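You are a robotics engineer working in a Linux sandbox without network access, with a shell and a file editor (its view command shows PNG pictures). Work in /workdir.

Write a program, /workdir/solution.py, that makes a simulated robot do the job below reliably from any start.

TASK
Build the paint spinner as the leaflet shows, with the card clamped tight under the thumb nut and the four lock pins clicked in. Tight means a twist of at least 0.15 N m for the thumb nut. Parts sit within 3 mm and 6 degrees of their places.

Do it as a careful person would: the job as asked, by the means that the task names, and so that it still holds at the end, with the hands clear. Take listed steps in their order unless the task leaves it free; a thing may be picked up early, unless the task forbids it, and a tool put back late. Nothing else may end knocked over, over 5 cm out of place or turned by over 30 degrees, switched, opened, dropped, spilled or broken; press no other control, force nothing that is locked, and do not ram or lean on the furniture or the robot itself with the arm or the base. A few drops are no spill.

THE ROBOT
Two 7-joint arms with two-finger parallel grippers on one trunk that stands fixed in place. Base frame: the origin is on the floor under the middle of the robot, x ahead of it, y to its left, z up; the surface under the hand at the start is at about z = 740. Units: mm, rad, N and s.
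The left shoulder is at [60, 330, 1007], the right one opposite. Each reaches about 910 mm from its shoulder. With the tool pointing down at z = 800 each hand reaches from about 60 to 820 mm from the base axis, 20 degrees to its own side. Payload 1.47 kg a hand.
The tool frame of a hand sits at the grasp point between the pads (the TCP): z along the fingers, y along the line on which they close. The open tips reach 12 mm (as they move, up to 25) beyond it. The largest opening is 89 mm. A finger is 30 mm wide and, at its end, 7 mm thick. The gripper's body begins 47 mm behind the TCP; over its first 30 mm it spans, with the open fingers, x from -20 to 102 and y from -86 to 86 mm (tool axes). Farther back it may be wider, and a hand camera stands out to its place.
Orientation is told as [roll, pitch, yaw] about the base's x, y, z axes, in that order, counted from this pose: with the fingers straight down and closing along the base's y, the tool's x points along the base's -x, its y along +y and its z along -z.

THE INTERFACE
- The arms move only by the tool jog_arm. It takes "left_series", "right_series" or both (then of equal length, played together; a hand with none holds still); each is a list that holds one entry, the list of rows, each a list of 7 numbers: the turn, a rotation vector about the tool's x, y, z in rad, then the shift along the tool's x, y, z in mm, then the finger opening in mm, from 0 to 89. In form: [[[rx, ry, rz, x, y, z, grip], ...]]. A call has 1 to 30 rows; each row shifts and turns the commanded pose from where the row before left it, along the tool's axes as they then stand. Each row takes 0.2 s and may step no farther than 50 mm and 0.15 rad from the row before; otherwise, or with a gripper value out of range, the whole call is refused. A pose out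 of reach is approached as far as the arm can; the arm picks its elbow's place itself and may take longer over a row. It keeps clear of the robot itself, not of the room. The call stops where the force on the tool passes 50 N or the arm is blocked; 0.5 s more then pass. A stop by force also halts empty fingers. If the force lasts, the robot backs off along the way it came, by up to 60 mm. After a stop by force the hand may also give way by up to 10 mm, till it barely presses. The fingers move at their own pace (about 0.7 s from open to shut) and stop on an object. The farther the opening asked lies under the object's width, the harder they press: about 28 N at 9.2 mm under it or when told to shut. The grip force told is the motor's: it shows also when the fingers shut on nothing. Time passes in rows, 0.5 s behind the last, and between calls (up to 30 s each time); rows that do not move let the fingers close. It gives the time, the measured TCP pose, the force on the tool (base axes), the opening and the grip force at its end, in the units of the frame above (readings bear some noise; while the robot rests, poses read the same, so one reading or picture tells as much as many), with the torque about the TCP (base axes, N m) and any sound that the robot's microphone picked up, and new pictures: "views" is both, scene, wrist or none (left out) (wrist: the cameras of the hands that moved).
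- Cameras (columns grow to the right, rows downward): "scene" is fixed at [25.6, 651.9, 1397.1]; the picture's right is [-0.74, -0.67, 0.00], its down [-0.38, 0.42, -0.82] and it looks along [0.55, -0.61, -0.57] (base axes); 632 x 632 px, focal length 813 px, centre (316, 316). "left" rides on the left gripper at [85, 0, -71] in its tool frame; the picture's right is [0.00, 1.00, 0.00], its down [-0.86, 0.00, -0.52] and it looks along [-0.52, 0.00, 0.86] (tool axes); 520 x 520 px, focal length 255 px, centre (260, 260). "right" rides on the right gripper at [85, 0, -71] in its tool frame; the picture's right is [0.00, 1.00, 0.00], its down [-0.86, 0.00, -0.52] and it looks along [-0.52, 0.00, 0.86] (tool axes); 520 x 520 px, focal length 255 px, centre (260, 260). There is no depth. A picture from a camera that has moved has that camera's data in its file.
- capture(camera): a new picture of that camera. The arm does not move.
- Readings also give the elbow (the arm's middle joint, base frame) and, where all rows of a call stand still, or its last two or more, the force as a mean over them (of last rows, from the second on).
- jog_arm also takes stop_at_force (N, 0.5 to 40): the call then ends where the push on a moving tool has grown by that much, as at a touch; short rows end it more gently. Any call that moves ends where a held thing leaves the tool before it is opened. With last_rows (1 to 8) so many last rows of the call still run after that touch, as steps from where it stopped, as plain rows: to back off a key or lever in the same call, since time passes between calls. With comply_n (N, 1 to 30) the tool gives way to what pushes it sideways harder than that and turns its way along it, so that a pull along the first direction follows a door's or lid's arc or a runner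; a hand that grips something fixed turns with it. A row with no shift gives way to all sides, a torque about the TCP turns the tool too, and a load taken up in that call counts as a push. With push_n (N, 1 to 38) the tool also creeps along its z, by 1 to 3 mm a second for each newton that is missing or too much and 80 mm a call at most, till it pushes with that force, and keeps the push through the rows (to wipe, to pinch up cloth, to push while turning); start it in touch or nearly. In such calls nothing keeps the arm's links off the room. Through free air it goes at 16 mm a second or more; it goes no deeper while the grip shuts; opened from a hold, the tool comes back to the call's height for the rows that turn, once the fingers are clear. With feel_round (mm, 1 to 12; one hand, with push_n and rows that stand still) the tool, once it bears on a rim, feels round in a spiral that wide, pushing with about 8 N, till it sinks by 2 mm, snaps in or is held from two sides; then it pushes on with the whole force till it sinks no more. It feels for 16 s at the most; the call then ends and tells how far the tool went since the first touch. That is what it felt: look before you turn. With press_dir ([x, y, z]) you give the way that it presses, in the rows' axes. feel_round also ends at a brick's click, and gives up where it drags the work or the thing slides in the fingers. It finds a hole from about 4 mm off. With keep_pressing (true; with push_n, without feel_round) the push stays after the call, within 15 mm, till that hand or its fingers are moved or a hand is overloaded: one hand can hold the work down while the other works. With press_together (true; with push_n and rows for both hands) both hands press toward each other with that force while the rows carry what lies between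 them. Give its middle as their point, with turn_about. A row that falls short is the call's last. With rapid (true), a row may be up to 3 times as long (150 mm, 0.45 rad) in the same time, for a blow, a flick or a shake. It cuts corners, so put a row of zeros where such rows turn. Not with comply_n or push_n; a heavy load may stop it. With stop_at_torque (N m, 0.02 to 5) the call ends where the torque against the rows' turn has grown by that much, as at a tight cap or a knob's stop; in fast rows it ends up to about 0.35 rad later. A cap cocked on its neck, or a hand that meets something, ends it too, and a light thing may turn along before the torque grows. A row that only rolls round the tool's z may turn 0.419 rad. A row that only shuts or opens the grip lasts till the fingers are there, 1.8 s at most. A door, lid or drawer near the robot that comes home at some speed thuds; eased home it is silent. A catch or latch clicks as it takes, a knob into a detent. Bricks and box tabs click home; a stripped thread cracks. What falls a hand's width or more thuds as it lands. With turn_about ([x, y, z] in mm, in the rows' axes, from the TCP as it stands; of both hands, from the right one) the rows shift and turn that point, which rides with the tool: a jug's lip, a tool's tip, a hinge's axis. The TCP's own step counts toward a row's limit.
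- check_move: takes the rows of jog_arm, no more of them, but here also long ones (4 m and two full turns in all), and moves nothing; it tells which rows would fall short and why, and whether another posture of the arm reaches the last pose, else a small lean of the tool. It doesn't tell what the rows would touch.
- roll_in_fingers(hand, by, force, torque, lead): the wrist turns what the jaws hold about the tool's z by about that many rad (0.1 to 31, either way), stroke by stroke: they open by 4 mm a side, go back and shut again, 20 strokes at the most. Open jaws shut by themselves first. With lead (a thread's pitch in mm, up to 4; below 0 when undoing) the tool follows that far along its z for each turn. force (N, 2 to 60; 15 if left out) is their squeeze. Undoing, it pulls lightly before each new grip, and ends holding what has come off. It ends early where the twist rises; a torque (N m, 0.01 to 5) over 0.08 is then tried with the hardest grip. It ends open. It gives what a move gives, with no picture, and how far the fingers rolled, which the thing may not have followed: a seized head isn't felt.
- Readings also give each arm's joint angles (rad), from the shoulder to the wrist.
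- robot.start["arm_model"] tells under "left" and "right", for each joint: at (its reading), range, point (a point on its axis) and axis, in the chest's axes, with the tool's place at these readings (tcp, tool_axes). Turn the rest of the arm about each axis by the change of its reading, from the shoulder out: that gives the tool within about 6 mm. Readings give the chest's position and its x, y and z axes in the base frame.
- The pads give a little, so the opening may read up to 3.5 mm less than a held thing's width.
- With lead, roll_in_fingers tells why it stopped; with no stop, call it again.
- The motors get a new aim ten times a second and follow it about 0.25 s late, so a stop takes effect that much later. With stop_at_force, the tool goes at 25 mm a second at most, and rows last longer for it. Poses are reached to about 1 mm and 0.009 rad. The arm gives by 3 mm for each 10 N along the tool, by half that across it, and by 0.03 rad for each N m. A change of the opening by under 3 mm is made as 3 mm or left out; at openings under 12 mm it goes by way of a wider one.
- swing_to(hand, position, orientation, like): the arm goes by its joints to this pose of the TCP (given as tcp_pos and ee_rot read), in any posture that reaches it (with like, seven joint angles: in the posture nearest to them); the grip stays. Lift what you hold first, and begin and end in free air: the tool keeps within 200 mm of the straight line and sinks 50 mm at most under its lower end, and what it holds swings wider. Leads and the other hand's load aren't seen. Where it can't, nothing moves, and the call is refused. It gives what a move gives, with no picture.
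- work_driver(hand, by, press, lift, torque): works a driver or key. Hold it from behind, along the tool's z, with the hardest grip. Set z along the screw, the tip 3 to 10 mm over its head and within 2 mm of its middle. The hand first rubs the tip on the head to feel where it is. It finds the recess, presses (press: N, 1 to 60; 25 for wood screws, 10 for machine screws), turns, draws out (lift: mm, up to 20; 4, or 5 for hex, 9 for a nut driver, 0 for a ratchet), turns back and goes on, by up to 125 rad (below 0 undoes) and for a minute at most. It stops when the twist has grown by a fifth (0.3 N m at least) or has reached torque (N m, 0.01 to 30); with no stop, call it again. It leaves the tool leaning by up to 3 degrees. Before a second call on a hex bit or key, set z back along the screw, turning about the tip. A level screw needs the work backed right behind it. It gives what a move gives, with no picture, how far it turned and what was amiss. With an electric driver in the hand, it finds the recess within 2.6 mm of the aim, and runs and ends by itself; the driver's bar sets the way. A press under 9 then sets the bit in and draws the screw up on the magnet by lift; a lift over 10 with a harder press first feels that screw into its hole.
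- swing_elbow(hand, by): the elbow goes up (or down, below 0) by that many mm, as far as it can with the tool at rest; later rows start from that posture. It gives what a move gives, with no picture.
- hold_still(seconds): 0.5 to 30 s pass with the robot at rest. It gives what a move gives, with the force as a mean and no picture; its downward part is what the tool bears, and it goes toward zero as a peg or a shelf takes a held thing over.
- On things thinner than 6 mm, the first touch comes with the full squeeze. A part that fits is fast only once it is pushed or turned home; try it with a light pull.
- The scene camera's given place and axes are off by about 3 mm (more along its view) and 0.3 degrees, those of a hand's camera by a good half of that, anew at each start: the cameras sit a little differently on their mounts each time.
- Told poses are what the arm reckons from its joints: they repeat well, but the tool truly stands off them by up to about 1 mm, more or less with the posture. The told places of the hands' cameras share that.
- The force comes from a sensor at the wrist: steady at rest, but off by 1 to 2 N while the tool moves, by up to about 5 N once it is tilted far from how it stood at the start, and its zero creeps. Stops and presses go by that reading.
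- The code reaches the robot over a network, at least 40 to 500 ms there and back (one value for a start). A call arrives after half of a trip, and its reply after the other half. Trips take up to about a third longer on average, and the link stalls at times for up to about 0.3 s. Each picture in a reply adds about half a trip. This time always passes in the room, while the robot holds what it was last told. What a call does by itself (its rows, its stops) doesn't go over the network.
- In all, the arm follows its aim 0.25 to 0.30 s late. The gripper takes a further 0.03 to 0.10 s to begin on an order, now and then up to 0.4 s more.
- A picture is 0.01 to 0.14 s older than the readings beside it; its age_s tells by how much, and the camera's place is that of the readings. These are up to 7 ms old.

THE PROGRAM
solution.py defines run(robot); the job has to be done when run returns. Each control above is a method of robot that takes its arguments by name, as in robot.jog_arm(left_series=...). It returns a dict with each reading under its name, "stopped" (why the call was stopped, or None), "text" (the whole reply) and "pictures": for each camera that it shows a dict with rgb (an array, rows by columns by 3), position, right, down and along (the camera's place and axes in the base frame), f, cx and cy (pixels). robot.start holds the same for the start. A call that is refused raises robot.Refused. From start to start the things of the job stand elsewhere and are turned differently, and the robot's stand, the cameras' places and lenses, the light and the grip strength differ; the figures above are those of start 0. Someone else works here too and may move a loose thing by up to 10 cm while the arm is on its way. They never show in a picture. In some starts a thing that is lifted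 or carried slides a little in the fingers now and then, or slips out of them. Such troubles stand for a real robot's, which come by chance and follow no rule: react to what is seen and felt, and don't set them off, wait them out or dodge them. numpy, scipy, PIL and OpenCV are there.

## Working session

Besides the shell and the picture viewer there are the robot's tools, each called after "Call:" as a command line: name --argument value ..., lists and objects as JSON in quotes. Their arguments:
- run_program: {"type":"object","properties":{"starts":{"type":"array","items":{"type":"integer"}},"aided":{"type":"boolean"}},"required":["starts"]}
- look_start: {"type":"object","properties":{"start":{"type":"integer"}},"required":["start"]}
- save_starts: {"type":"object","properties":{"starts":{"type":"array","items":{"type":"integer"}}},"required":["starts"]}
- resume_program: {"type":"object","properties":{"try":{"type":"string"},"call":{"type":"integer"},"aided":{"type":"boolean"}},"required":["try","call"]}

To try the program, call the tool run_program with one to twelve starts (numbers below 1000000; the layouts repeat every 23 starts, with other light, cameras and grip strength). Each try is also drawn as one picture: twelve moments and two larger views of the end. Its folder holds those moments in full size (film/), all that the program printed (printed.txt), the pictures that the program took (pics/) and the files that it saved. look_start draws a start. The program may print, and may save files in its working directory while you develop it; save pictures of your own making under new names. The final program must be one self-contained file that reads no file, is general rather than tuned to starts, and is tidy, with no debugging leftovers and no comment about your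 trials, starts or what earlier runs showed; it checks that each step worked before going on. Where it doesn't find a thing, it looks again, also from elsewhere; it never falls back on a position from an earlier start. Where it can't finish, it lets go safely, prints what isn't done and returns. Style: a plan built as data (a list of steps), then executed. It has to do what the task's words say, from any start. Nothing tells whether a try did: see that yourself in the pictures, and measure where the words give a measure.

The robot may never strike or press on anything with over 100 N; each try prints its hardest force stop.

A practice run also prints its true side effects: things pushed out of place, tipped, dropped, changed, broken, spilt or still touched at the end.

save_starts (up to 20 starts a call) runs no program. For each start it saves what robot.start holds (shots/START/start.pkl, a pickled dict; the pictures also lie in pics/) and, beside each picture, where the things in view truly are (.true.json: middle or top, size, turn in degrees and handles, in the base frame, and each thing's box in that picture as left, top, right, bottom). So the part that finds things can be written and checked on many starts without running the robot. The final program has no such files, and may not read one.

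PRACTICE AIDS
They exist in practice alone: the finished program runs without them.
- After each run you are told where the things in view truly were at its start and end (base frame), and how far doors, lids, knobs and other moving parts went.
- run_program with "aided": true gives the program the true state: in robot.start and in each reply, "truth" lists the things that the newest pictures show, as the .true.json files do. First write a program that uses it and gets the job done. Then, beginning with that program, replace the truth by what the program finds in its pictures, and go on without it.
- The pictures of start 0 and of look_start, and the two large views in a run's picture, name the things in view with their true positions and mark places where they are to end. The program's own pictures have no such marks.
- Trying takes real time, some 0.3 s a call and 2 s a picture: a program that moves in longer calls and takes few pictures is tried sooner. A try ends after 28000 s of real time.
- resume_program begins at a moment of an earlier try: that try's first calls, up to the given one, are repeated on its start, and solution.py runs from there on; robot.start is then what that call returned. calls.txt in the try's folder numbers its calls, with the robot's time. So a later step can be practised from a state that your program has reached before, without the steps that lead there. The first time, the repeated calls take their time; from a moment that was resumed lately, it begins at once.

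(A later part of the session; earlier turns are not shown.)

View /workdir/tmp/scene_0.png

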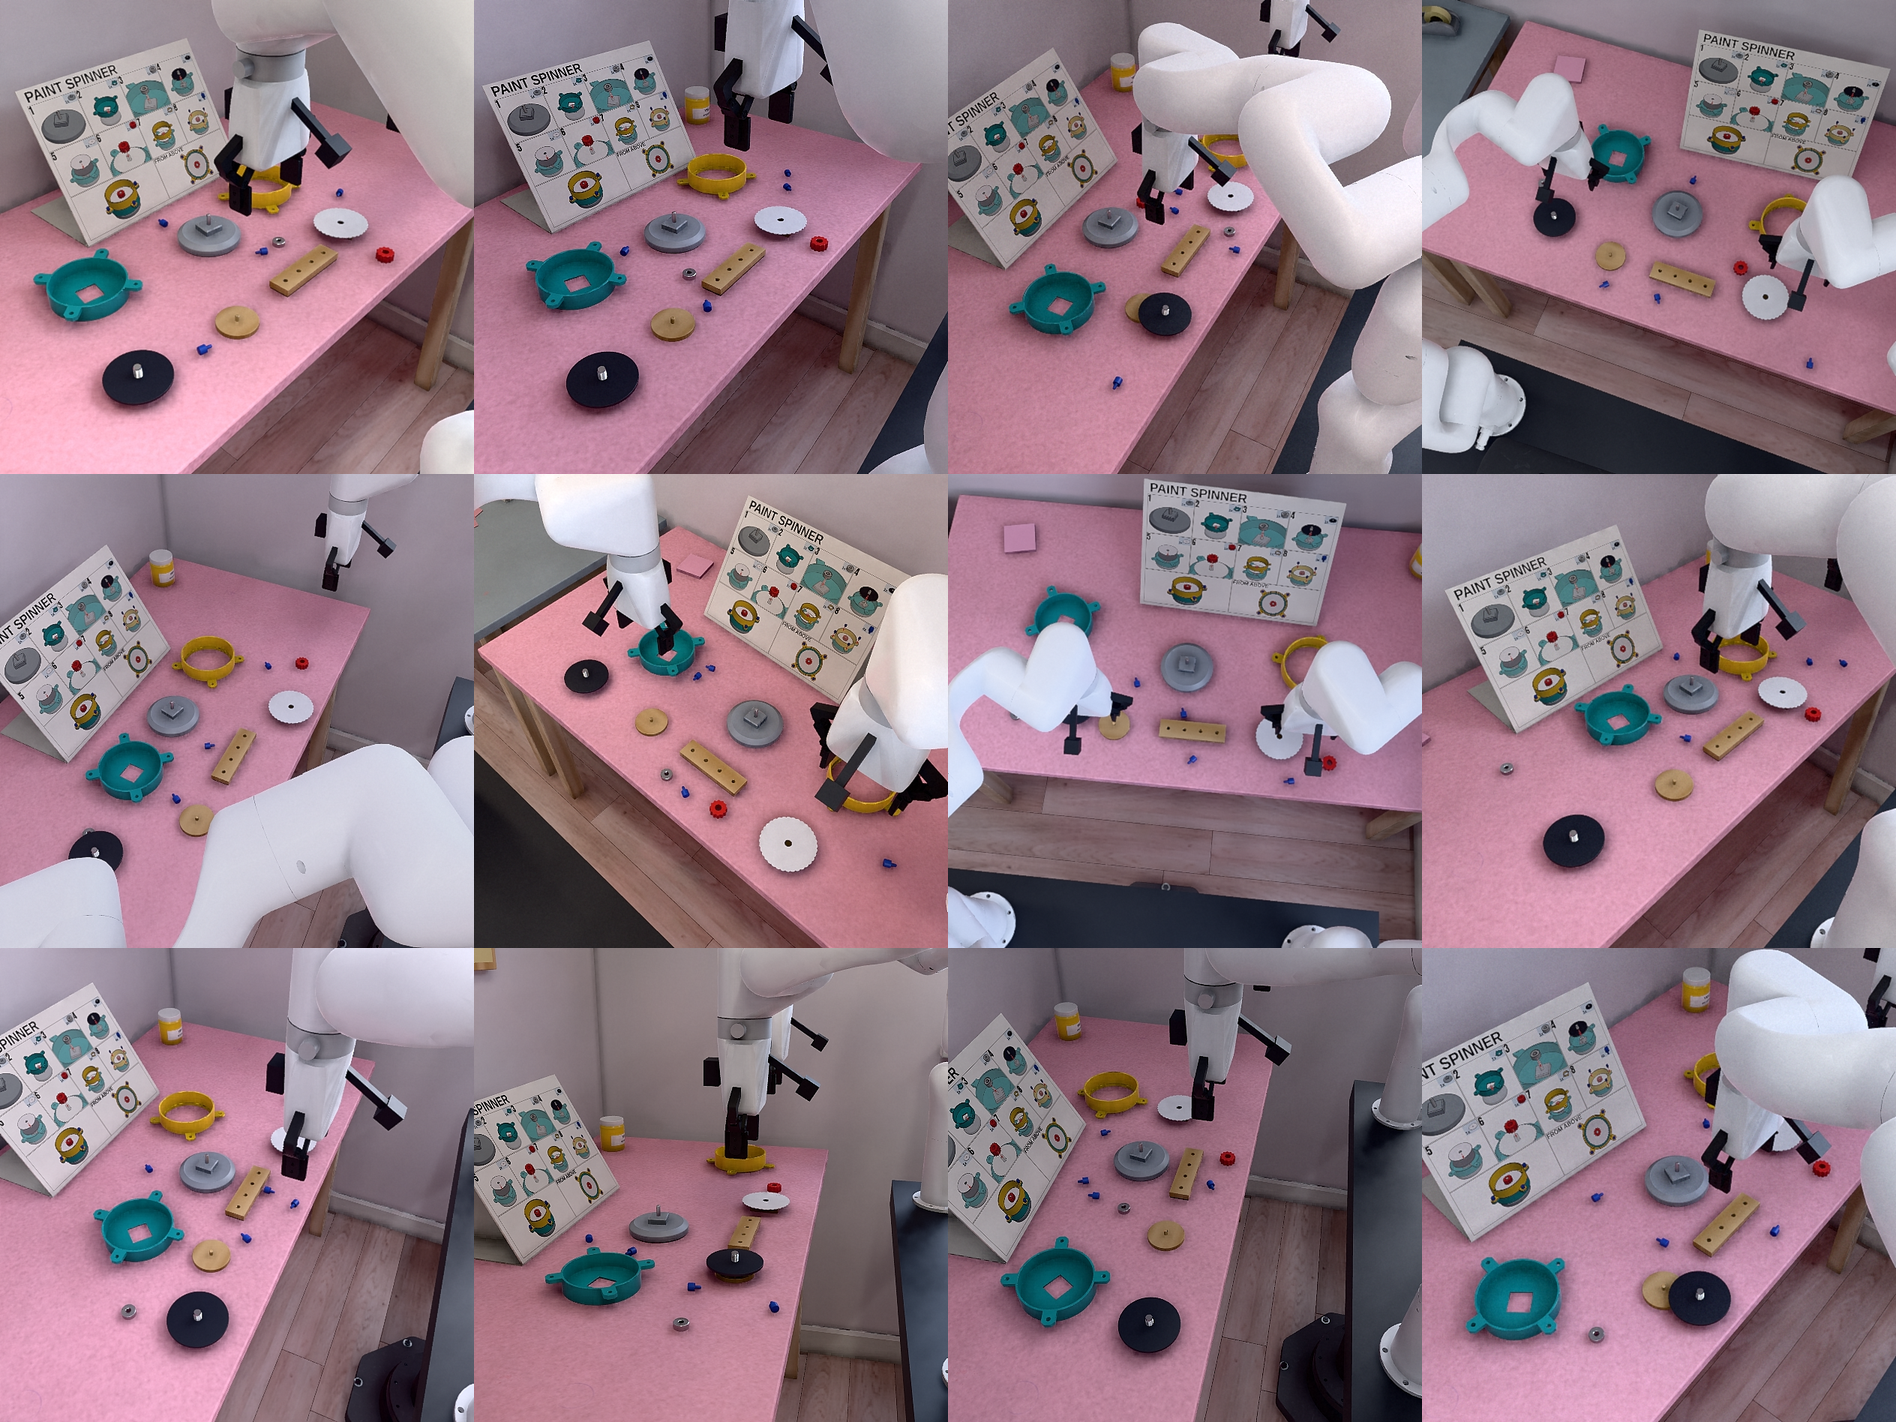

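View /workdir/tmp/leaf.png

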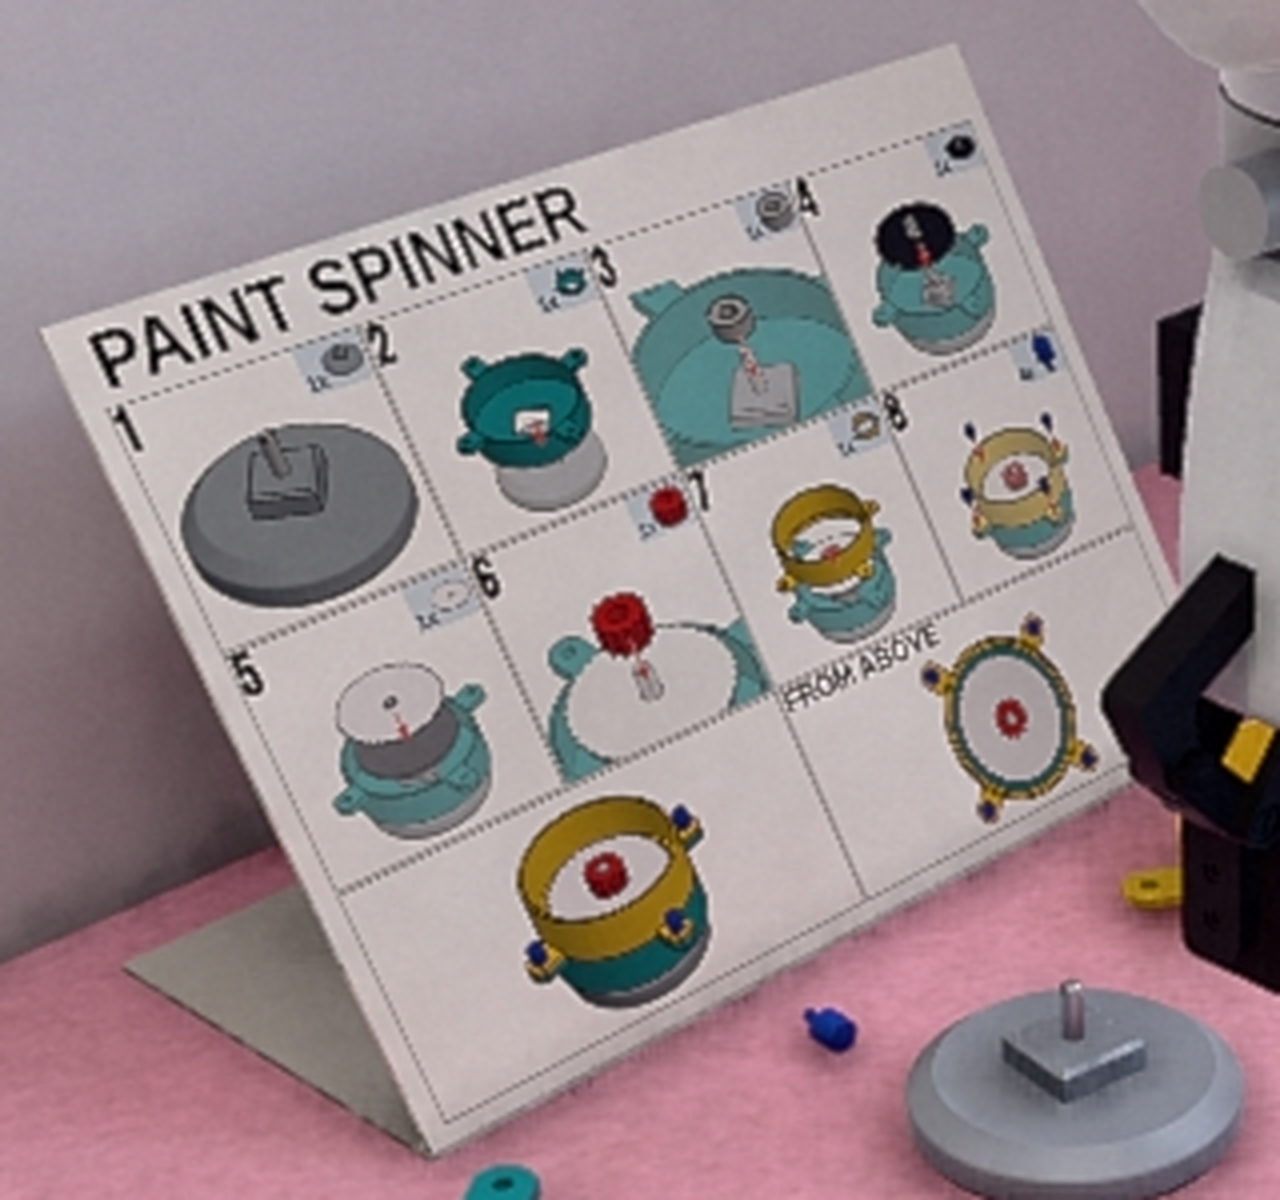

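View /workdir/tmp/scene_1.png

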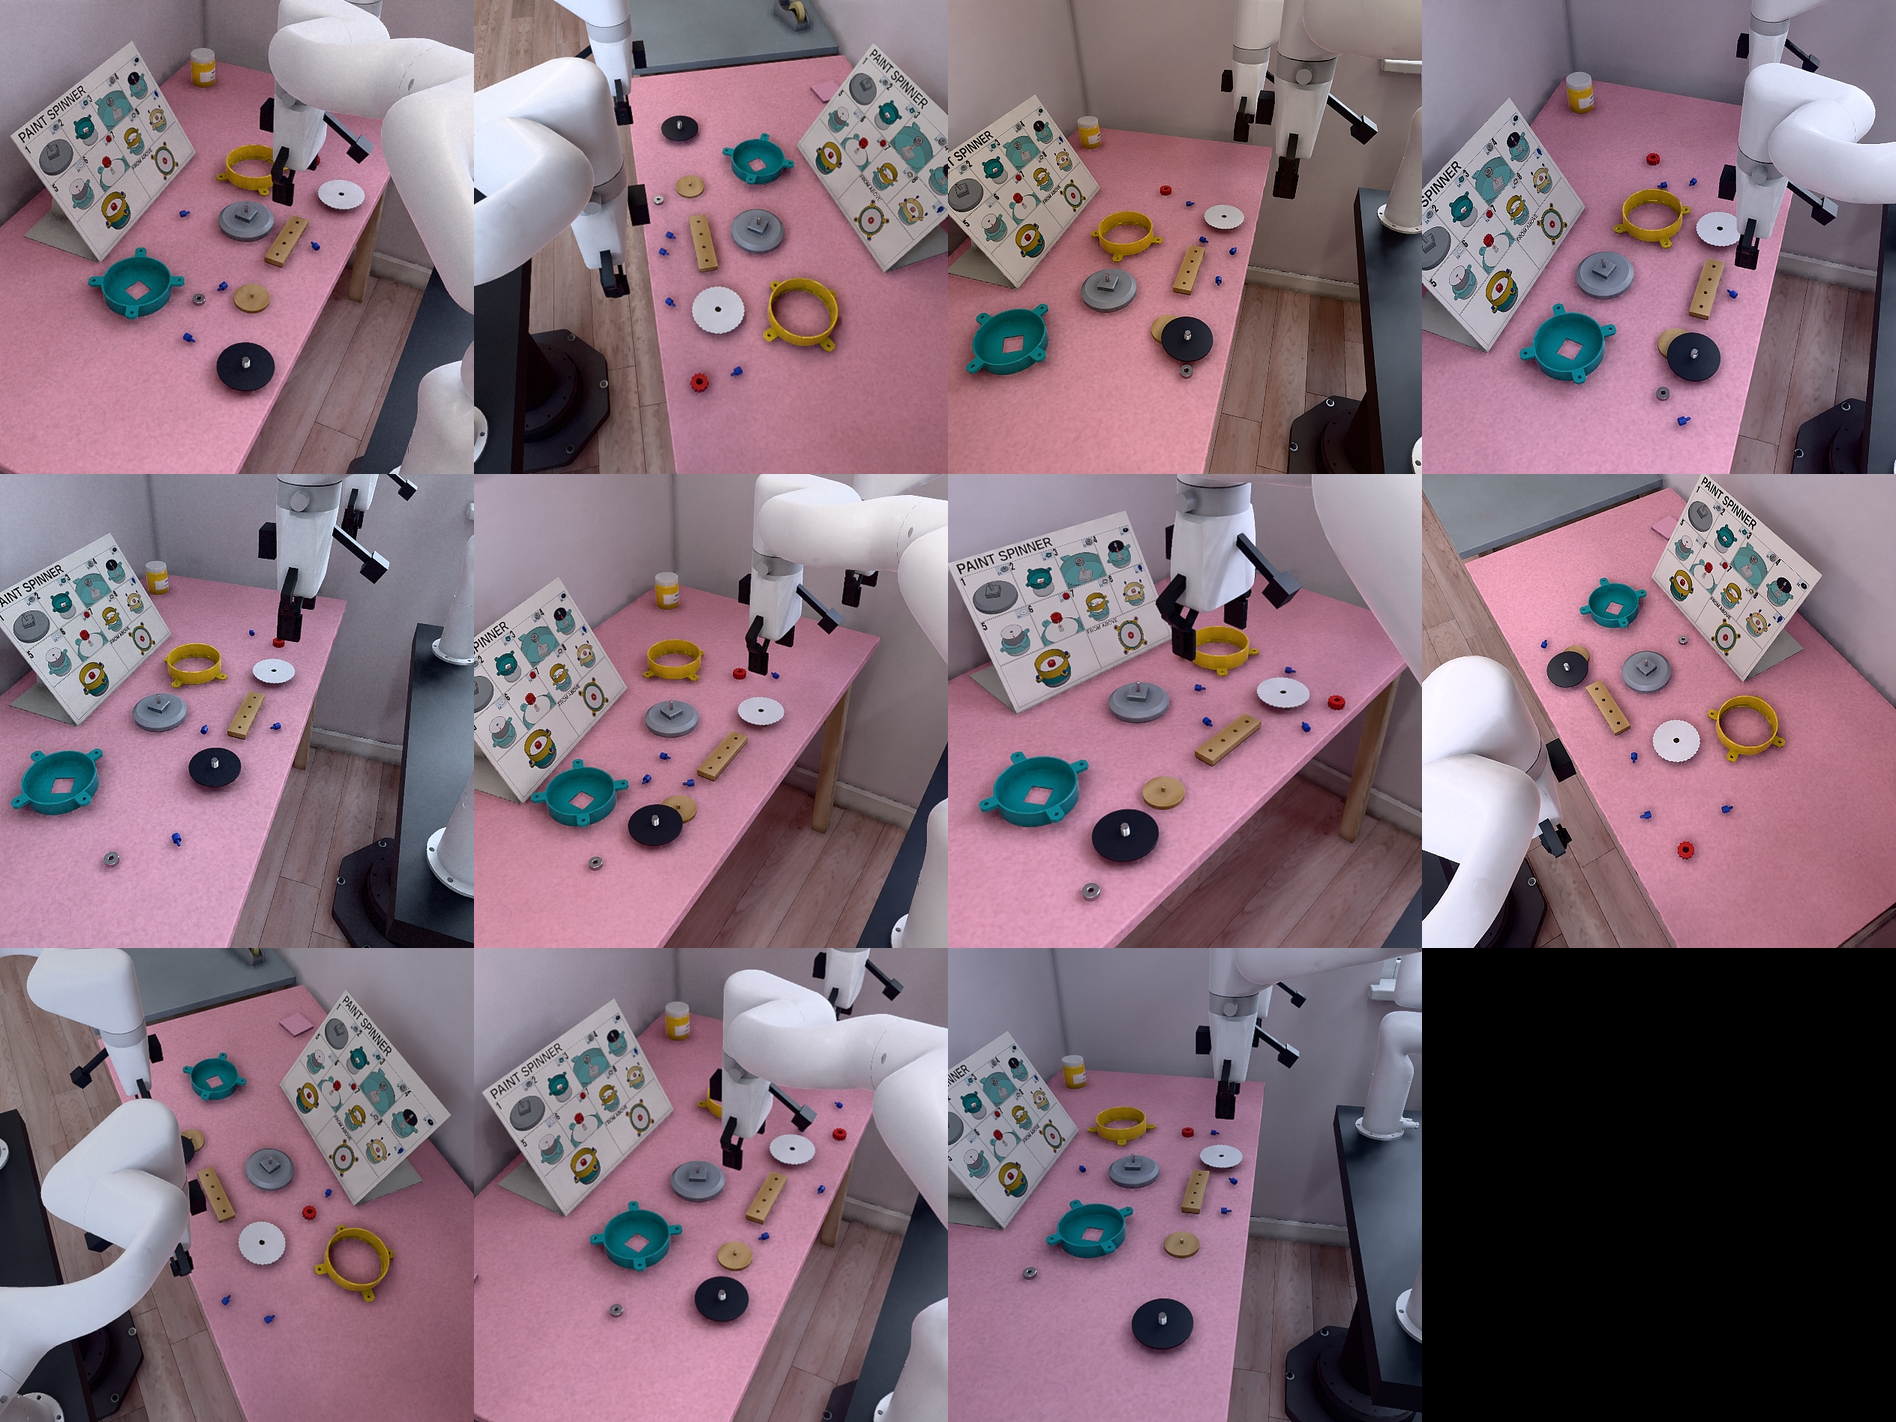

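Call:
look_start --start 2

```text
time_s: 0.0
left_tcp_pos: [449.7, 108.6, 1023.2]
left_ee_rot: [0.0, 0.0, -0.002]
left_force: [0.0, 0.0, 0.0]
left_wrist_torque: [0.0, 0.0, 0.0]
left_grip_width: 88.8
left_gripper_force: 0.0
left_joint angles: [0.476, -0.101, 0.038, 1.991, 0.003, 1.251, -2.628]
left_elbow: [79.1, 318.0, 1304.1]
right_tcp_pos: [459.3, -404.4, 1023.9]
right_ee_rot: [0.0, 0.0, 0.0]
right_force: [0.0, 0.0, 0.0]
right_wrist_torque: [0.0, 0.0, 0.0]
right_grip_width: 88.8
right_gripper_force: 0.0
right_joint angles: [-1.052, -0.347, 0.756, 2.124, 0.246, 1.285, 2.744]
right_elbow: [60.0, -257.0, 1294.9]
chest position: [0.0, 0.2, 1007.0]
chest axes: [[1.0, 0.0, 0.0], [0.0, 1.0, 0.0], [0.0, 0.0, 1.0]]
pictures: runs/003_start2/pics/000_scene.png, runs/003_start2/pics/000_right.png, runs/003_start2/pics/000_left.png
```

```bash
cd /workdir; python3 -c "
import pickle, numpy as np
np.set_printoptions(precision=1,suppress=True)
for s in range(23):
    d=pickle.load(open(f'shots/{s}/start.pkl','rb'))
    print(s,d['left_tcp_pos'],d['left_ee_rot'],d['right_tcp_pos'],d['right_ee_rot'],d['chest position'],d['scene']['position'] if 'scene' in d else d['pictures']['scene']['position'], [ (p['f'],p['rgb'].shape[0]) for p in d['pictures'].values()], d['arm_model']['left']['point'][0])
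print(d.keys())
"; python3 -c "import scipy,cv2,numpy,PIL;print(scipy.__version__,cv2.__version__,numpy.__version__,PIL.__version__)"; python3 -c "import matplotlib" ; python3 -c "import mujoco"; python3 -c "import numba"; which gcc
```

```text
0 [440.6, 141.3, 1018.4] [0.0, 0.0, -0.002] [422.0, -190.9, 1017.4] [0.0, 0.0, 0.0] [-0.0, -0.1, 1006.9] [  25.6  651.9 1397.1] [(812.7, 632), (254.8, 520), (254.8, 520)] [60.0, 330.0, 0.0]
1 [390.8, 31.4, 1093.0] [0.002, -0.002, 0.0] [415.6, -384.6, 1091.4] [0.0, 0.0, 0.0] [-0.1, -0.2, 1006.9] [  65.   572.8 1355.2] [(750.6, 632), (254.8, 520), (254.8, 520)] [60.0, 330.0, 0.0]
2 [449.7, 108.6, 1023.2] [0.0, 0.0, -0.002] [459.3, -404.4, 1023.9] [0.0, 0.0, 0.0] [0.0, 0.2, 1007.0] [  51.1  807.5 1683.1] [(868.2, 632), (254.8, 520), (254.8, 520)] [60.0, 330.0, 0.0]
3 [496.3, 304.2, 1012.0] [-0.002, -0.002, 0.002] [431.5, -167.8, 1072.8] [0.0, 0.0, -0.002] [-0.1, 0.1, 1007.3] [ -29.7  -72.5 2135. ] [(868.2, 632), (254.8, 520), (254.8, 520)] [60.0, 330.0, 0.0]
4 [482.4, 626.6, 1003.6] [0.0, 0.0, 0.007] [473.0, -350.1, 1020.1] [0.002, 0.002, -0.005] [0.0, -0.2, 1007.0] [ 236.1  683.8 1692.7] [(742.8, 632), (254.8, 520), (254.8, 520)] [60.0, 330.0, 0.0]
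5 [452.0, 99.5, 1024.2] [0.0, 0.0, 0.0] [405.2, -338.6, 1091.8] [-0.002, 0.002, -0.003] [0.1, 0.1, 1007.0] [  36.5 -421.6 1642.4] [(702.7, 632), (254.8, 520), (254.8, 520)] [60.0, 330.0, 0.0]
6 [442.0, 136.8, 1021.4] [0.0, 0.0, 0.0] [436.7, -249.2, 1051.8] [0.0, 0.0, 0.0] [-0.2, -0.0, 1007.0] [  71.   -67.4 2121.4] [(868.2, 632), (254.8, 520), (254.8, 520)] [60.0, 330.0, 0.0]
7 [416.6, 202.2, 1027.8] [-0.002, -0.001, 0.0] [429.2, -173.9, 1005.4] [0.0, 0.0, 0.0] [0.0, 0.2, 1007.1] [  31.3  755.6 1495.9] [(710.9, 632), (254.8, 520), (254.8, 520)] [60.0, 330.0, 0.0]
8 [410.0, 214.1, 1039.2] [0.0, 0.0, -0.002] [413.9, -206.6, 1075.1] [0.0, 0.0, 0.0] [0.0, 0.1, 1007.0] [ 297.4  695.2 1444.2] [(638.9, 632), (254.8, 520), (254.8, 520)] [60.0, 330.0, 0.0]
9 [419.7, 195.1, 1010.1] [0.0, 0.0, -0.002] [429.8, -171.8, 1025.5] [0.0, 0.0, 0.0] [0.0, -0.1, 1007.0] [ 256.5 1106.5 1274.1] [(868.2, 632), (254.8, 520), (254.8, 520)] [60.0, 330.0, 0.0]
10 [435.9, 155.4, 1057.0] [0.0, 0.0, 0.0] [402.9, -227.4, 1088.3] [0.0, 0.0, 0.0] [-0.0, 0.2, 1007.1] [ 317.7  816.3 1504.7] [(714.3, 632), (254.8, 520), (254.8, 520)] [60.0, 330.0, 0.0]
11 [439.5, 146.1, 1028.5] [-0.002, -0.002, 0.0] [418.6, -197.9, 1084.2] [0.0, 0.0, 0.0] [-0.1, -0.1, 1007.1] [ 146.5  665.5 1630. ] [(854.9, 632), (254.8, 520), (254.8, 520)] [60.0, 330.0, 0.0]
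12 [381.2, 91.9, 1066.7] [0.0, 0.0, 0.0] [402.8, -227.7, 1050.9] [0.0, 0.0, 0.0] [-0.0, 0.2, 1007.0] [ 116.7  842.9 1669.4] [(868.2, 632), (254.8, 520), (254.8, 520)] [60.0, 330.0, 0.0]
13 [429.6, 172.9, 1010.4] [-0.002, -0.001, 0.0] [395.3, -240.2, 1074.3] [-0.002, 0.002, 0.0] [0.0, -0.1, 1007.0] [ 448.1 -620.1 1610.4] [(636.0, 632), (254.8, 520), (254.8, 520)] [60.0, 330.0, 0.0]
14 [377.5, 105.1, 1089.7] [0.0, 0.0, 0.002] [484.6, -223.9, 1002.8] [0.0, 0.0, 0.0] [0.1, 0.0, 1007.0] [ 386.1  704.2 1438.4] [(580.9, 632), (254.8, 520), (254.8, 520)] [60.0, 330.0, 0.0]
15 [419.2, 195.9, 1075.3] [0.0, 0.0, 0.0] [487.3, -286.8, 1003.0] [0.001, 0.003, 0.002] [-0.1, -0.1, 1007.0] [ 367.8  870.2 1787.1] [(868.2, 632), (254.8, 520), (254.8, 520)] [60.0, 330.0, 0.0]
16 [383.5, 258.9, 1090.0] [0.0, 0.002, 0.0] [363.1, -145.7, 1086.4] [0.0, -0.002, 0.0] [-0.1, -0.1, 1006.9] [ 276.8  844.2 1400.3] [(610.7, 632), (254.8, 520), (254.8, 520)] [60.0, 330.0, 0.0]
17 [427.6, 177.3, 1080.0] [0.0, 0.0, 0.0] [378.6, -101.6, 1084.2] [0.0, 0.0, -0.001] [0.1, -0.2, 1006.9] [  66.9 1003.6 1630.7] [(868.2, 632), (254.8, 520), (254.8, 520)] [60.0, 330.0, 0.0]
18 [458.9, 232.7, 1079.7] [0.0, 0.0, 0.0] [422.5, -189.4, 1010.0] [-0.002, 0.0, 0.0] [-0.2, 0.2, 1007.0] [  79.1  714.2 1418.3] [(775.2, 632), (254.8, 520), (254.8, 520)] [60.0, 330.0, 0.0]
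19 [376.6, 575.8, 1067.0] [0.0, 0.0, -0.002] [391.0, -248.5, 1093.7] [0.004, -0.001, -0.002] [0.1, 0.1, 1006.7] [ 416.8 -499.9 1668.5] [(623.8, 632), (254.8, 520), (254.8, 520)] [60.0, 330.0, 0.0]
20 [449.5, 110.3, 1023.1] [0.0, 0.0, 0.0] [404.4, -225.2, 1054.5] [0.0, 0.0, -0.002] [0.2, -0.1, 1007.0] [ 367.7 -543.1 1696.6] [(620.7, 632), (254.8, 520), (254.8, 520)] [60.0, 330.0, 0.0]
21 [439.2, 146.4, 1056.1] [0.0, 0.0, 0.0] [402.6, -228.8, 1092.9] [-0.002, -0.004, -0.002] [-0.0, 0.0, 1007.0] [ 155.7  898.  1736.2] [(868.2, 632), (254.8, 520), (254.8, 520)] [60.0, 330.0, 0.0]
22 [435.4, 158.0, 1027.8] [-0.002, -0.002, -0.002] [415.9, -204.3, 1023.5] [0.002, -0.001, -0.002] [0.0, 0.0, 1007.0] [ 374.2  935.2 1394.5] [(658.6, 632), (254.8, 520), (254.8, 520)] [60.0, 330.0, 0.0]
dict_keys(['stopped', 'text', 'time_s', 'left_tcp_pos', 'left_ee_rot', 'left_force', 'left_wrist_torque', 'left_grip_width', 'left_gripper_force', 'left_joint angles', 'left_elbow', 'right_tcp_pos', 'right_ee_rot', 'right_force', 'right_wrist_torque', 'right_grip_width', 'right_gripper_force', 'right_joint angles', 'right_elbow', 'chest position', 'chest axes', 'pictures', 'arm_model'])
1.16.1 4.12.0 2.3.5 12.3.0Traceback (most recent call last):
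  File "<string>", line 1, in <module>
    import matplotlib
ModuleNotFoundError: No module named 'matplotlib'
Traceback (most recent call last):
  File "<string>", line 1, in <module>
    import numba
ModuleNotFoundError: No module named 'numba'
which: no gcc in (/usr/local/sbin:/usr/local/bin:/usr/sbin:/usr/bin:/sbin:/bin)
```

View /workdir/runs/003_start2/pics/000_left.png

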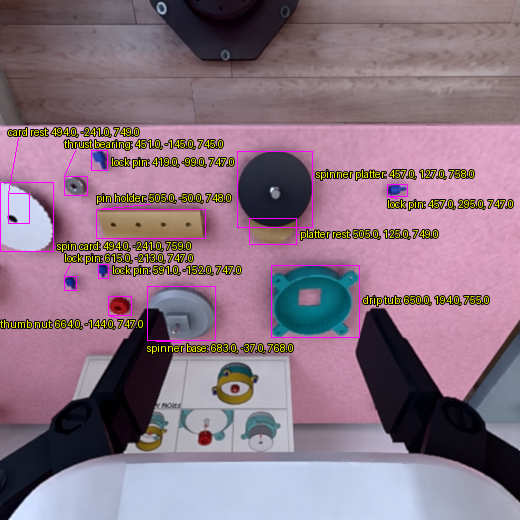

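```bash
cd /workdir; ls -R runs | head -30; python3 -c "
from PIL import Image
ims=[]
for s,c,b in [(6,'scene',(170,0,520,220)),(3,'scene',(350,20,632,260)),(5,'scene',(330,10,632,320)),(18,'scene',(0,30,330,330))]:
    im=Image.open(f'shots/{s}/pics/000_{c}.png').crop(b)
    im=im.resize((900,int(900*im.size[1]/im.size[0])),Image.LANCZOS); ims.append(im)
W=Image.new('RGB',(1800,1700))
for i,im in enumerate(ims): W.paste(im,((i%2)*900,(i//2)*780))
W.save('tmp/a.png')
"
```

```text
runs:
003_start2

runs/003_start2:
pics

runs/003_start2/pics:
000_left.json
000_left.png
000_right.json
000_right.png
000_scene.json
000_scene.png
```

View /workdir/tmp/a.png

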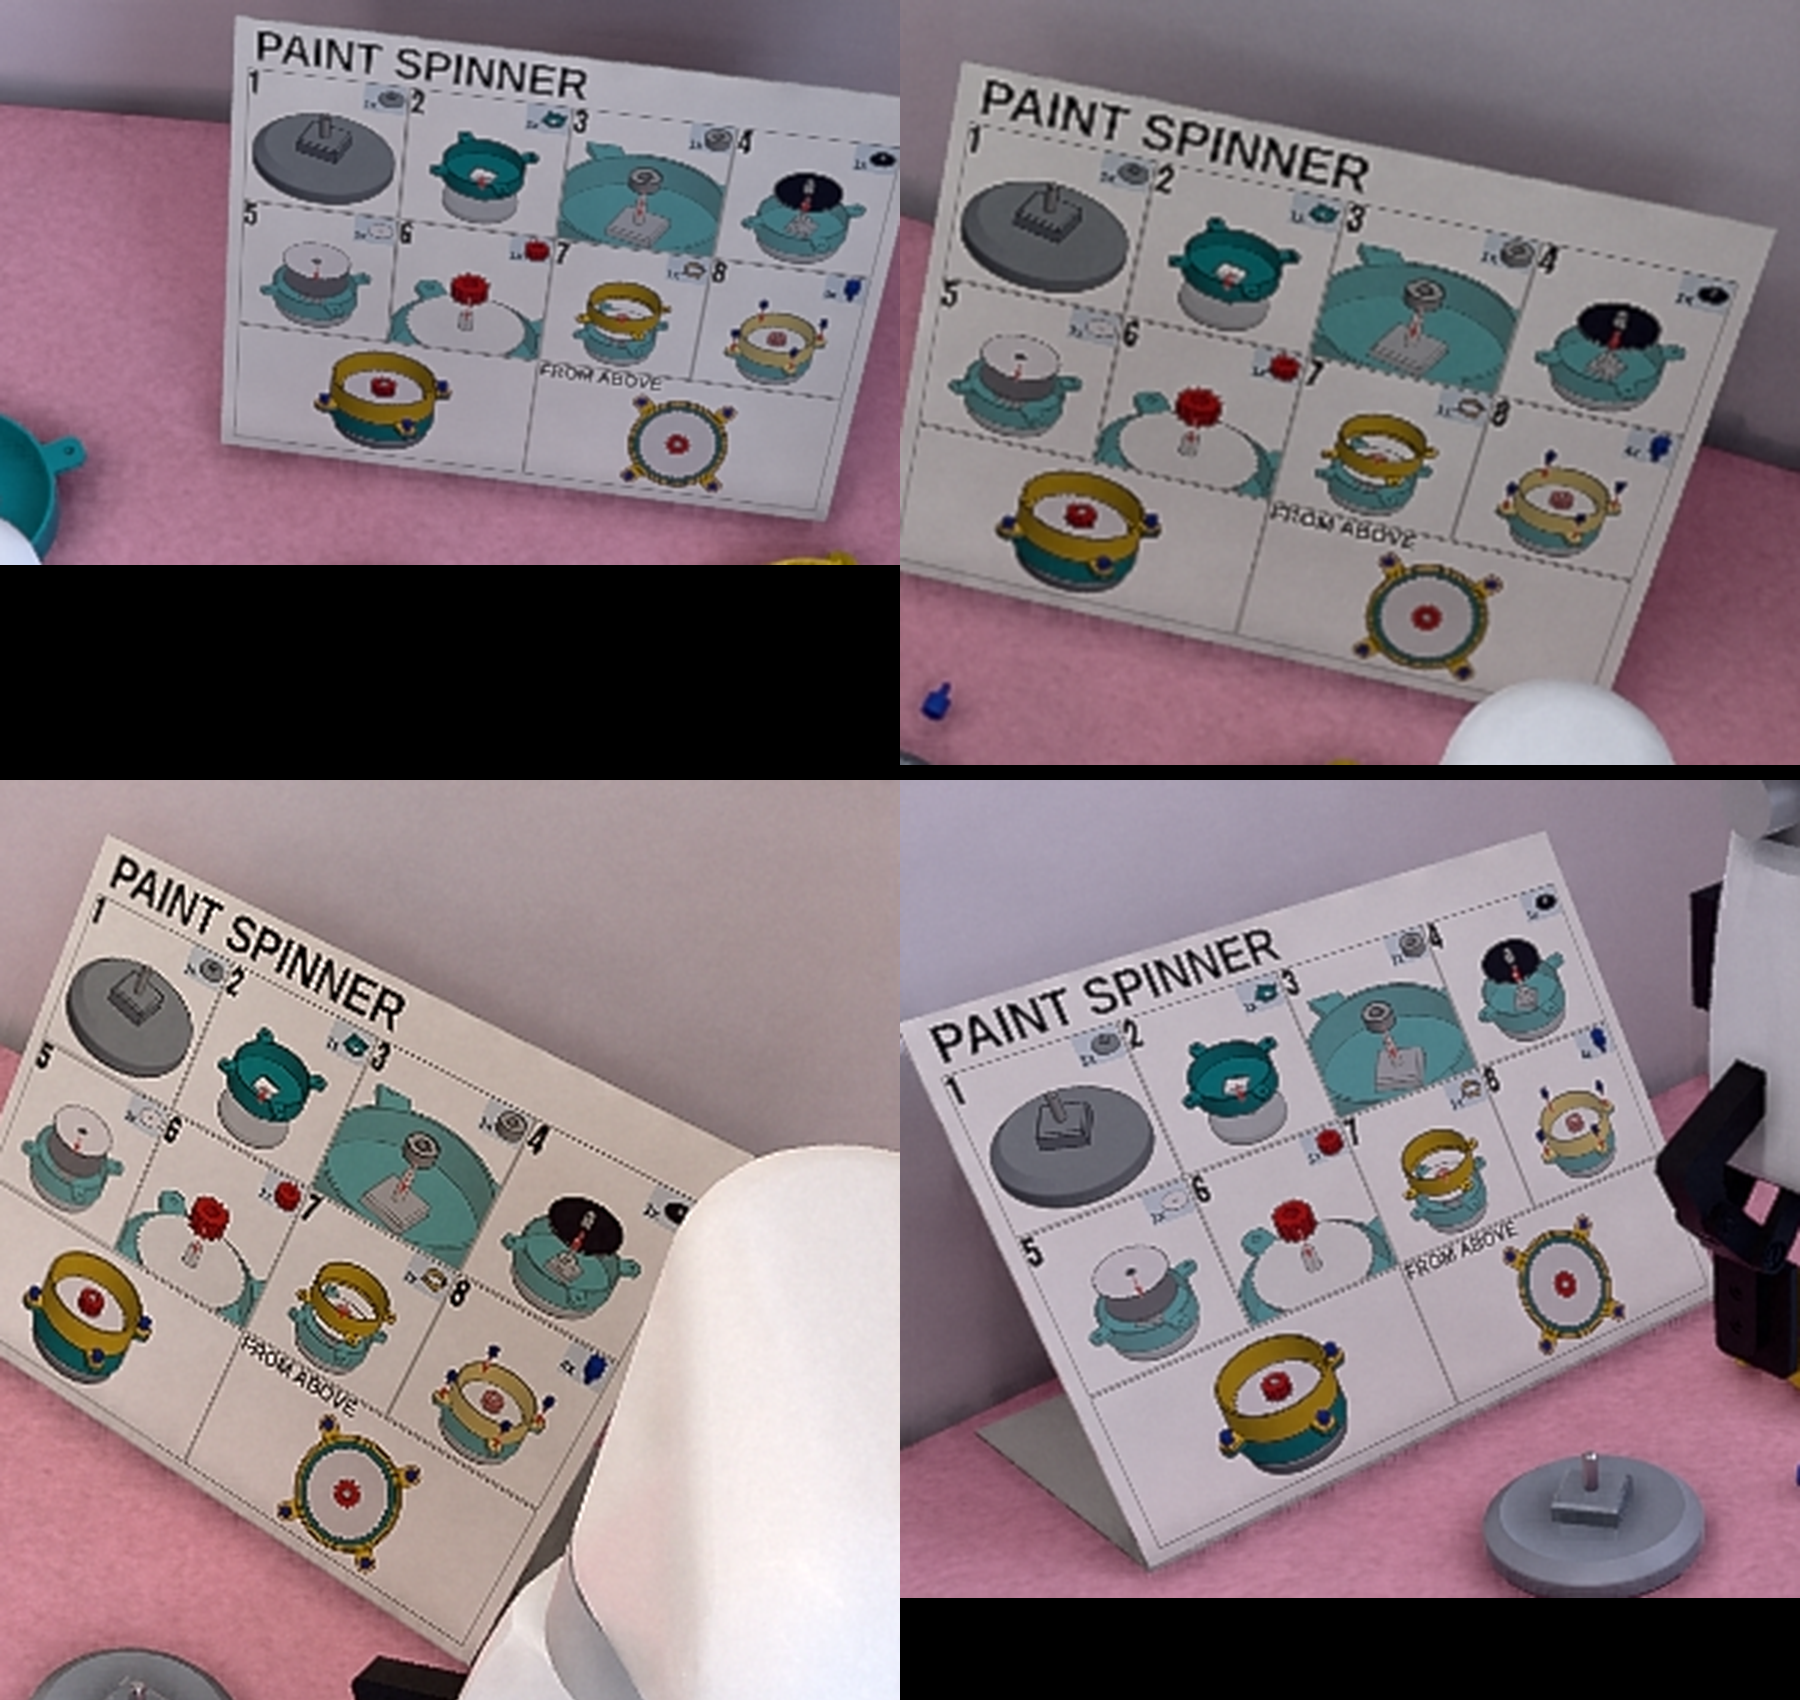

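```bash
cd /workdir; mkdir -p dev; cat > dev/lib0.py <<'EOF'
import numpy as np, pickle, math
from scipy.spatial.transform import Rotation as Rot
np.set_printoptions(precision=2, suppress=True, linewidth=160)
R0 = np.diag([-1., 1., -1.])
def rx(a): return Rot.from_rotvec([a,0,0]).as_matrix()
def ry(a): return Rot.from_rotvec([0,a,0]).as_matrix()
def rz(a): return Rot.from_rotvec([0,0,a]).as_matrix()
D=math.radians
def down(yaw=0., pitch=0., roll=0.): return rz(yaw)@ry(pitch)@rx(roll)@R0
class Bot:
    def __init__(s, robot):
        s.r=robot; s.last=dict(robot.start); s.grip={h:(89 if s.last[h+'_grip_width']>88 else 0) for h in ('left','right')}; s.truth=robot.start.get('truth'); s.log=[]
    def upd(s,r):
        s.last.update({k:v for k,v in r.items()})
        if r.get('truth'): s.truth=r['truth']
        return r
    def pose(s,h):
        return np.array(s.last[h+'_tcp_pos'],float), Rot.from_euler('xyz',s.last[h+'_ee_rot']).as_matrix()@R0
    def rows(s,h,p,R,step=40,rstep=0.14):
        p0,Ra=s.pose(h); p=np.array(p,float)
        w=Rot.from_matrix(Ra.T@R).as_rotvec()
        n=max(1,int(math.ceil(max(np.linalg.norm(p-p0)/step,np.linalg.norm(w)/rstep))))
        out=[]
        for i in range(n):
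            Ri=Ra@Rot.from_rotvec(w*i/n).as_matrix()
            out.append([*map(float,w/n),*map(float,Ri.T@(p-p0)/n),float(s.grip[h])])
        return out
    def jog(s,h,rows,**k):
        return s.upd(s.r.jog_arm(**{h+'_series':[rows]},**k))
    def move(s,h,p,R=None,step=40,rstep=0.14,say=False,**k):
        if R is None: R=s.pose(h)[1]
        while True:
            rows=s.rows(h,p,R,step,rstep)
            r=s.jog(h,rows[:30],**k)
            if len(rows)<=30 or r['stopped']: break
        q,Q=s.pose(h)
        if say or r['stopped'] or np.linalg.norm(q-p)>3: print('move',h,np.array(p),'err',q-p,'rot',Rot.from_matrix(Q@R.T).as_rotvec()*57.3,'stop',r['stopped'],'F',r[h+'_force'])
        return r
    def setgrip(s,h,g,**k):
        s.grip[h]=g
        r=s.jog(h,[[0,0,0,0,0,0,g]],**k)
        print('grip',h,g,'->',r[h+'_grip_width'],r[h+'_gripper_force'],'F',r[h+'_force'])
        return r
    def snap(s,c,tag=''):
        r=s.upd(s.r.capture(camera=c))
        s.log.append((tag,c,r))
        return r['pictures'][c]
    def thing(s,name,i=0):
        return [t for t in s.truth if t['name']==name][i]
    def save(s,name='log.pkl'):
        pickle.dump(s.log,open(name,'wb'))
EOF
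cat > dev/e1.py <<'EOF'
def run(robot):
    b=Bot(robot)
    T={}
    tr=robot.start['truth']
    print(type(tr), tr if not isinstance(tr,list) else tr[0])
    for t in tr: T.setdefault(t['name'],[]).append(t)
    r=b.move('left',[450,250,1000],down(0.5),say=True)
    print(r['text']); print(r.keys())
    r=b.move('left',[450,250,1000],down(0.),say=True)
    def look(h,name,i=0,yaw=0,pitch=0,dz=60):
        t=T[name][i]; c=np.array(t['centre']); c[2]=t['foot_top_z'][1]
        R=down(yaw,pitch)
        cam=np.array([85,0,-71.]); al=np.array([-.52,0,.86]); 
        d=R@al
        # camera at distance from c
        for L in np.arange(80,400,2.):
            p=c-d*L-R@cam
            if p[2]>c[2]+dz: break
        p0=b.pose(h)[0]
        b.move(h,[p0[0],p0[1],max(p0[2],880)])
        b.move(h,[p[0],p[1],880],R)
        b.move(h,p,R,say=True)
        b.snap(h,name)
    look('left','drip tub',dz=30)
    look('left','drip tub',pitch=0.54,dz=50)
    look('left','spinner platter',dz=20)
    look('left','spinner platter',pitch=-0.5,dz=20)
    look('left','platter rest',dz=20)
    i=int(np.argmax([t['centre'][1] for t in T['lock pin']]))
    look('left','lock pin',i,dz=20)
    b.move('left',[450,330,1000],down(0.),say=True)
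    look('right','spinner base',dz=20)
    look('right','spinner base',pitch=-0.5,dz=20)
    look('right','thrust bearing',dz=25)
    look('right','splash collar',dz=30)
    look('right','spin card',dz=25)
    look('right','thumb nut',dz=20)
    look('right','pin holder',dz=20)
    b.save()
EOF
cat dev/lib0.py dev/e1.py > solution.py
```

```text
(no output)
```

Call:
run_program --starts '[0]' --aided true

```text
start 0: the program ran to its end; ended at 62 s after 55 calls; force stops 0; side effects: none; picture: runs/004_start0/film.png
truly, at the start (base frame, mm): spinner base middle [703.0, -13.0, 768.0], turned -8.0 degrees; drip tub middle [736.0, 238.0, 755.0], turned -9.0 degrees; thrust bearing middle [594.0, -88.0, 745.0], turned -36.0 degrees; spinner platter middle [525.0, 309.0, 757.0], turned 142.0 degrees; spin card middle [536.0, -204.0, 759.0], turned -71.0 degrees; splash collar middle [743.0, -207.0, 759.0], turned -75.0 degrees; thumb nut middle [425.0, -183.0, 747.0], turned -18.0 degrees; lock pin middle [597.0, -41.0, 747.0], turned 59.0 degrees; lock pin middle [804.0, 14.0, 747.0], turned -4.0 degrees; lock pin middle [611.0, -310.0, 747.0], turned 108.0 degrees; lock pin middle [499.0, 202.0, 747.0], turned -105.0 degrees; platter rest middle [505.0, 125.0, 749.0], turned -90.0 degrees; card rest middle [536.0, -204.0, 749.0], turned -71.0 degrees; pin holder middle [505.0, -50.0, 748.0], turned -90.0 degrees
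truly, at the end (base frame, mm): spinner base middle [703.0, -13.0, 768.0], turned -8.0 degrees; drip tub middle [736.0, 238.0, 755.0], turned -9.0 degrees; thrust bearing middle [594.0, -88.0, 745.0], turned -36.0 degrees; spinner platter middle [569.0, 235.0, 757.0], turned 141.0 degrees; spin card middle [536.0, -204.0, 759.0], turned -71.0 degrees; splash collar middle [743.0, -207.0, 759.0], turned -75.0 degrees; thumb nut middle [425.0, -183.0, 747.0], turned -18.0 degrees; lock pin middle [597.0, -41.0, 747.0], turned 59.0 degrees; lock pin middle [611.0, -310.0, 747.0], turned 108.0 degrees; lock pin middle [499.0, 202.0, 747.0], turned -105.0 degrees; pin holder middle [505.0, -50.0, 748.0], turned -90.0 degrees; card rest middle [536.0, -204.0, 749.0], turned -71.0 degrees; platter rest middle [505.0, 125.0, 749.0], turned -90.0 degrees; spinner leaflet middle [946.0, -50.0, 873.0], turned -89.0 degrees
9]
chest axes: [[1.0, 0.0, 0.0], [0.0, 1.0, 0.0], [0.0, 0.0, 1.0]]
dict_keys(['stopped', 'text', 'time_s', 'left_tcp_pos', 'left_ee_rot', 'left_force', 'left_wrist_torque', 'left_grip_width', 'left_gripper_force', 'left_joint angles', 'left_elbow', 'right_tcp_pos', 'right_ee_rot', 'right_force', 'right_wrist_torque', 'right_grip_width', 'right_gripper_force', 'right_joint angles', 'right_elbow', "left joints allow a turn about the tool's z of", 'chest position', 'chest axes', 'truth', 'pictures'])
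move left [ 450  250 1000] err [ 0.2 -0.1  0. ] rot [ 0.   -0.11  0.11] stop None F [-0.1, 0.1, -0.4]
move left [759.64 238.   800.48] err [ 0.86 -0.4   0.52] rot [0.11 0.29 0.29] stop None F [0.5, 0.3, 0.5]
move left [771.81 238.   880.  ] err [-12.21  -0.3   -0.4 ] rot [  0.16 -29.62   0.14] stop None F [0.0, 0.1, 0.0]
move left [771.81 238.   820.17] err [-12.51   0.4   58.03] rot [ -0.18 -29.05   0.23] stop None F [0.0, 0.0, -0.1]
move left [554.88 309.   794.16] err [ 0.22 -0.6   0.44] rot [ 0.23  0.11 -0.  ] stop None F [-0.2, 0.1, -0.1]
move left [560.67 309.   794.9 ] err [-0.37 -0.3  -1.1 ] rot [ 0.25 -0.17  0.25] stop None F [-0.1, 0.5, -0.3]
move left [534.88 125.   778.16] err [ 0.22 -1.1  -0.26] rot [ 0.   -0.23  0.17] stop None F [0.2, -0.1, -0.2]
move left [528.88 202.   774.16] err [-1.18  0.7  -0.56] rot [ 0.23  0.11 -0.29] stop None F [0.1, 0.0, -0.2]
move left [ 450  330 1000] err [ 0.2 -0.5  0.4] rot [ 0.11 -0.11  0.  ] stop None F [0.2, 0.1, -0.3]
move right [732.88 -13.   880.  ] err [-28.08 -16.6   13.1 ] rot [ 0.23 -0.11 -0.11] stop None F [-0.8, 0.1, 0.2]
move right [732.88 -13.   816.16] err [-26.48 -15.8   68.14] rot [ 0.23 -0.11 -0.11] stop None F [-0.7, 0.0, -0.1]
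move right [738.67 -13.   816.9 ] err [ 0.13 -0.6  -0.8 ] rot [ 0.1  -0.17 -0.06] stop None F [-0.1, 0.0, 0.3]
move right [620.76 -88.   775.32] err [-1.56 -0.6  -0.52] rot [-0.11  0.23  0.  ] stop None F [-0.2, 0.5, 0.3]
move right [ 766.64 -207.    880.  ] err [-4.64  4.    1.4 ] rot [ 0.11 -0.11  0.  ] stop None F [-0.7, 0.1, -0.3]
move right [ 766.64 -207.    809.48] err [ 0.06 -0.4  -0.18] rot [ 0.11 -0.11  0.  ] stop None F [-0.7, 0.0, 0.1]
move right [ 562.76 -204.    784.32] err [-0.06 -0.8  -0.32] rot [-0.17  0.29  0.12] stop None F [-0.8, 0.2, 0.1]
move right [ 454.88 -183.    775.16] err [0.12 0.8  0.24] rot [ 0.11 -0.17  0.  ] stop None F [-0.5, 0.1, -0.2]
move right [534.88 -50.   776.16] err [1.02 0.4  0.24] rot [ 0.11 -0.11 -0.11] stop None F [-0.4, 0.1, 0.0]
```

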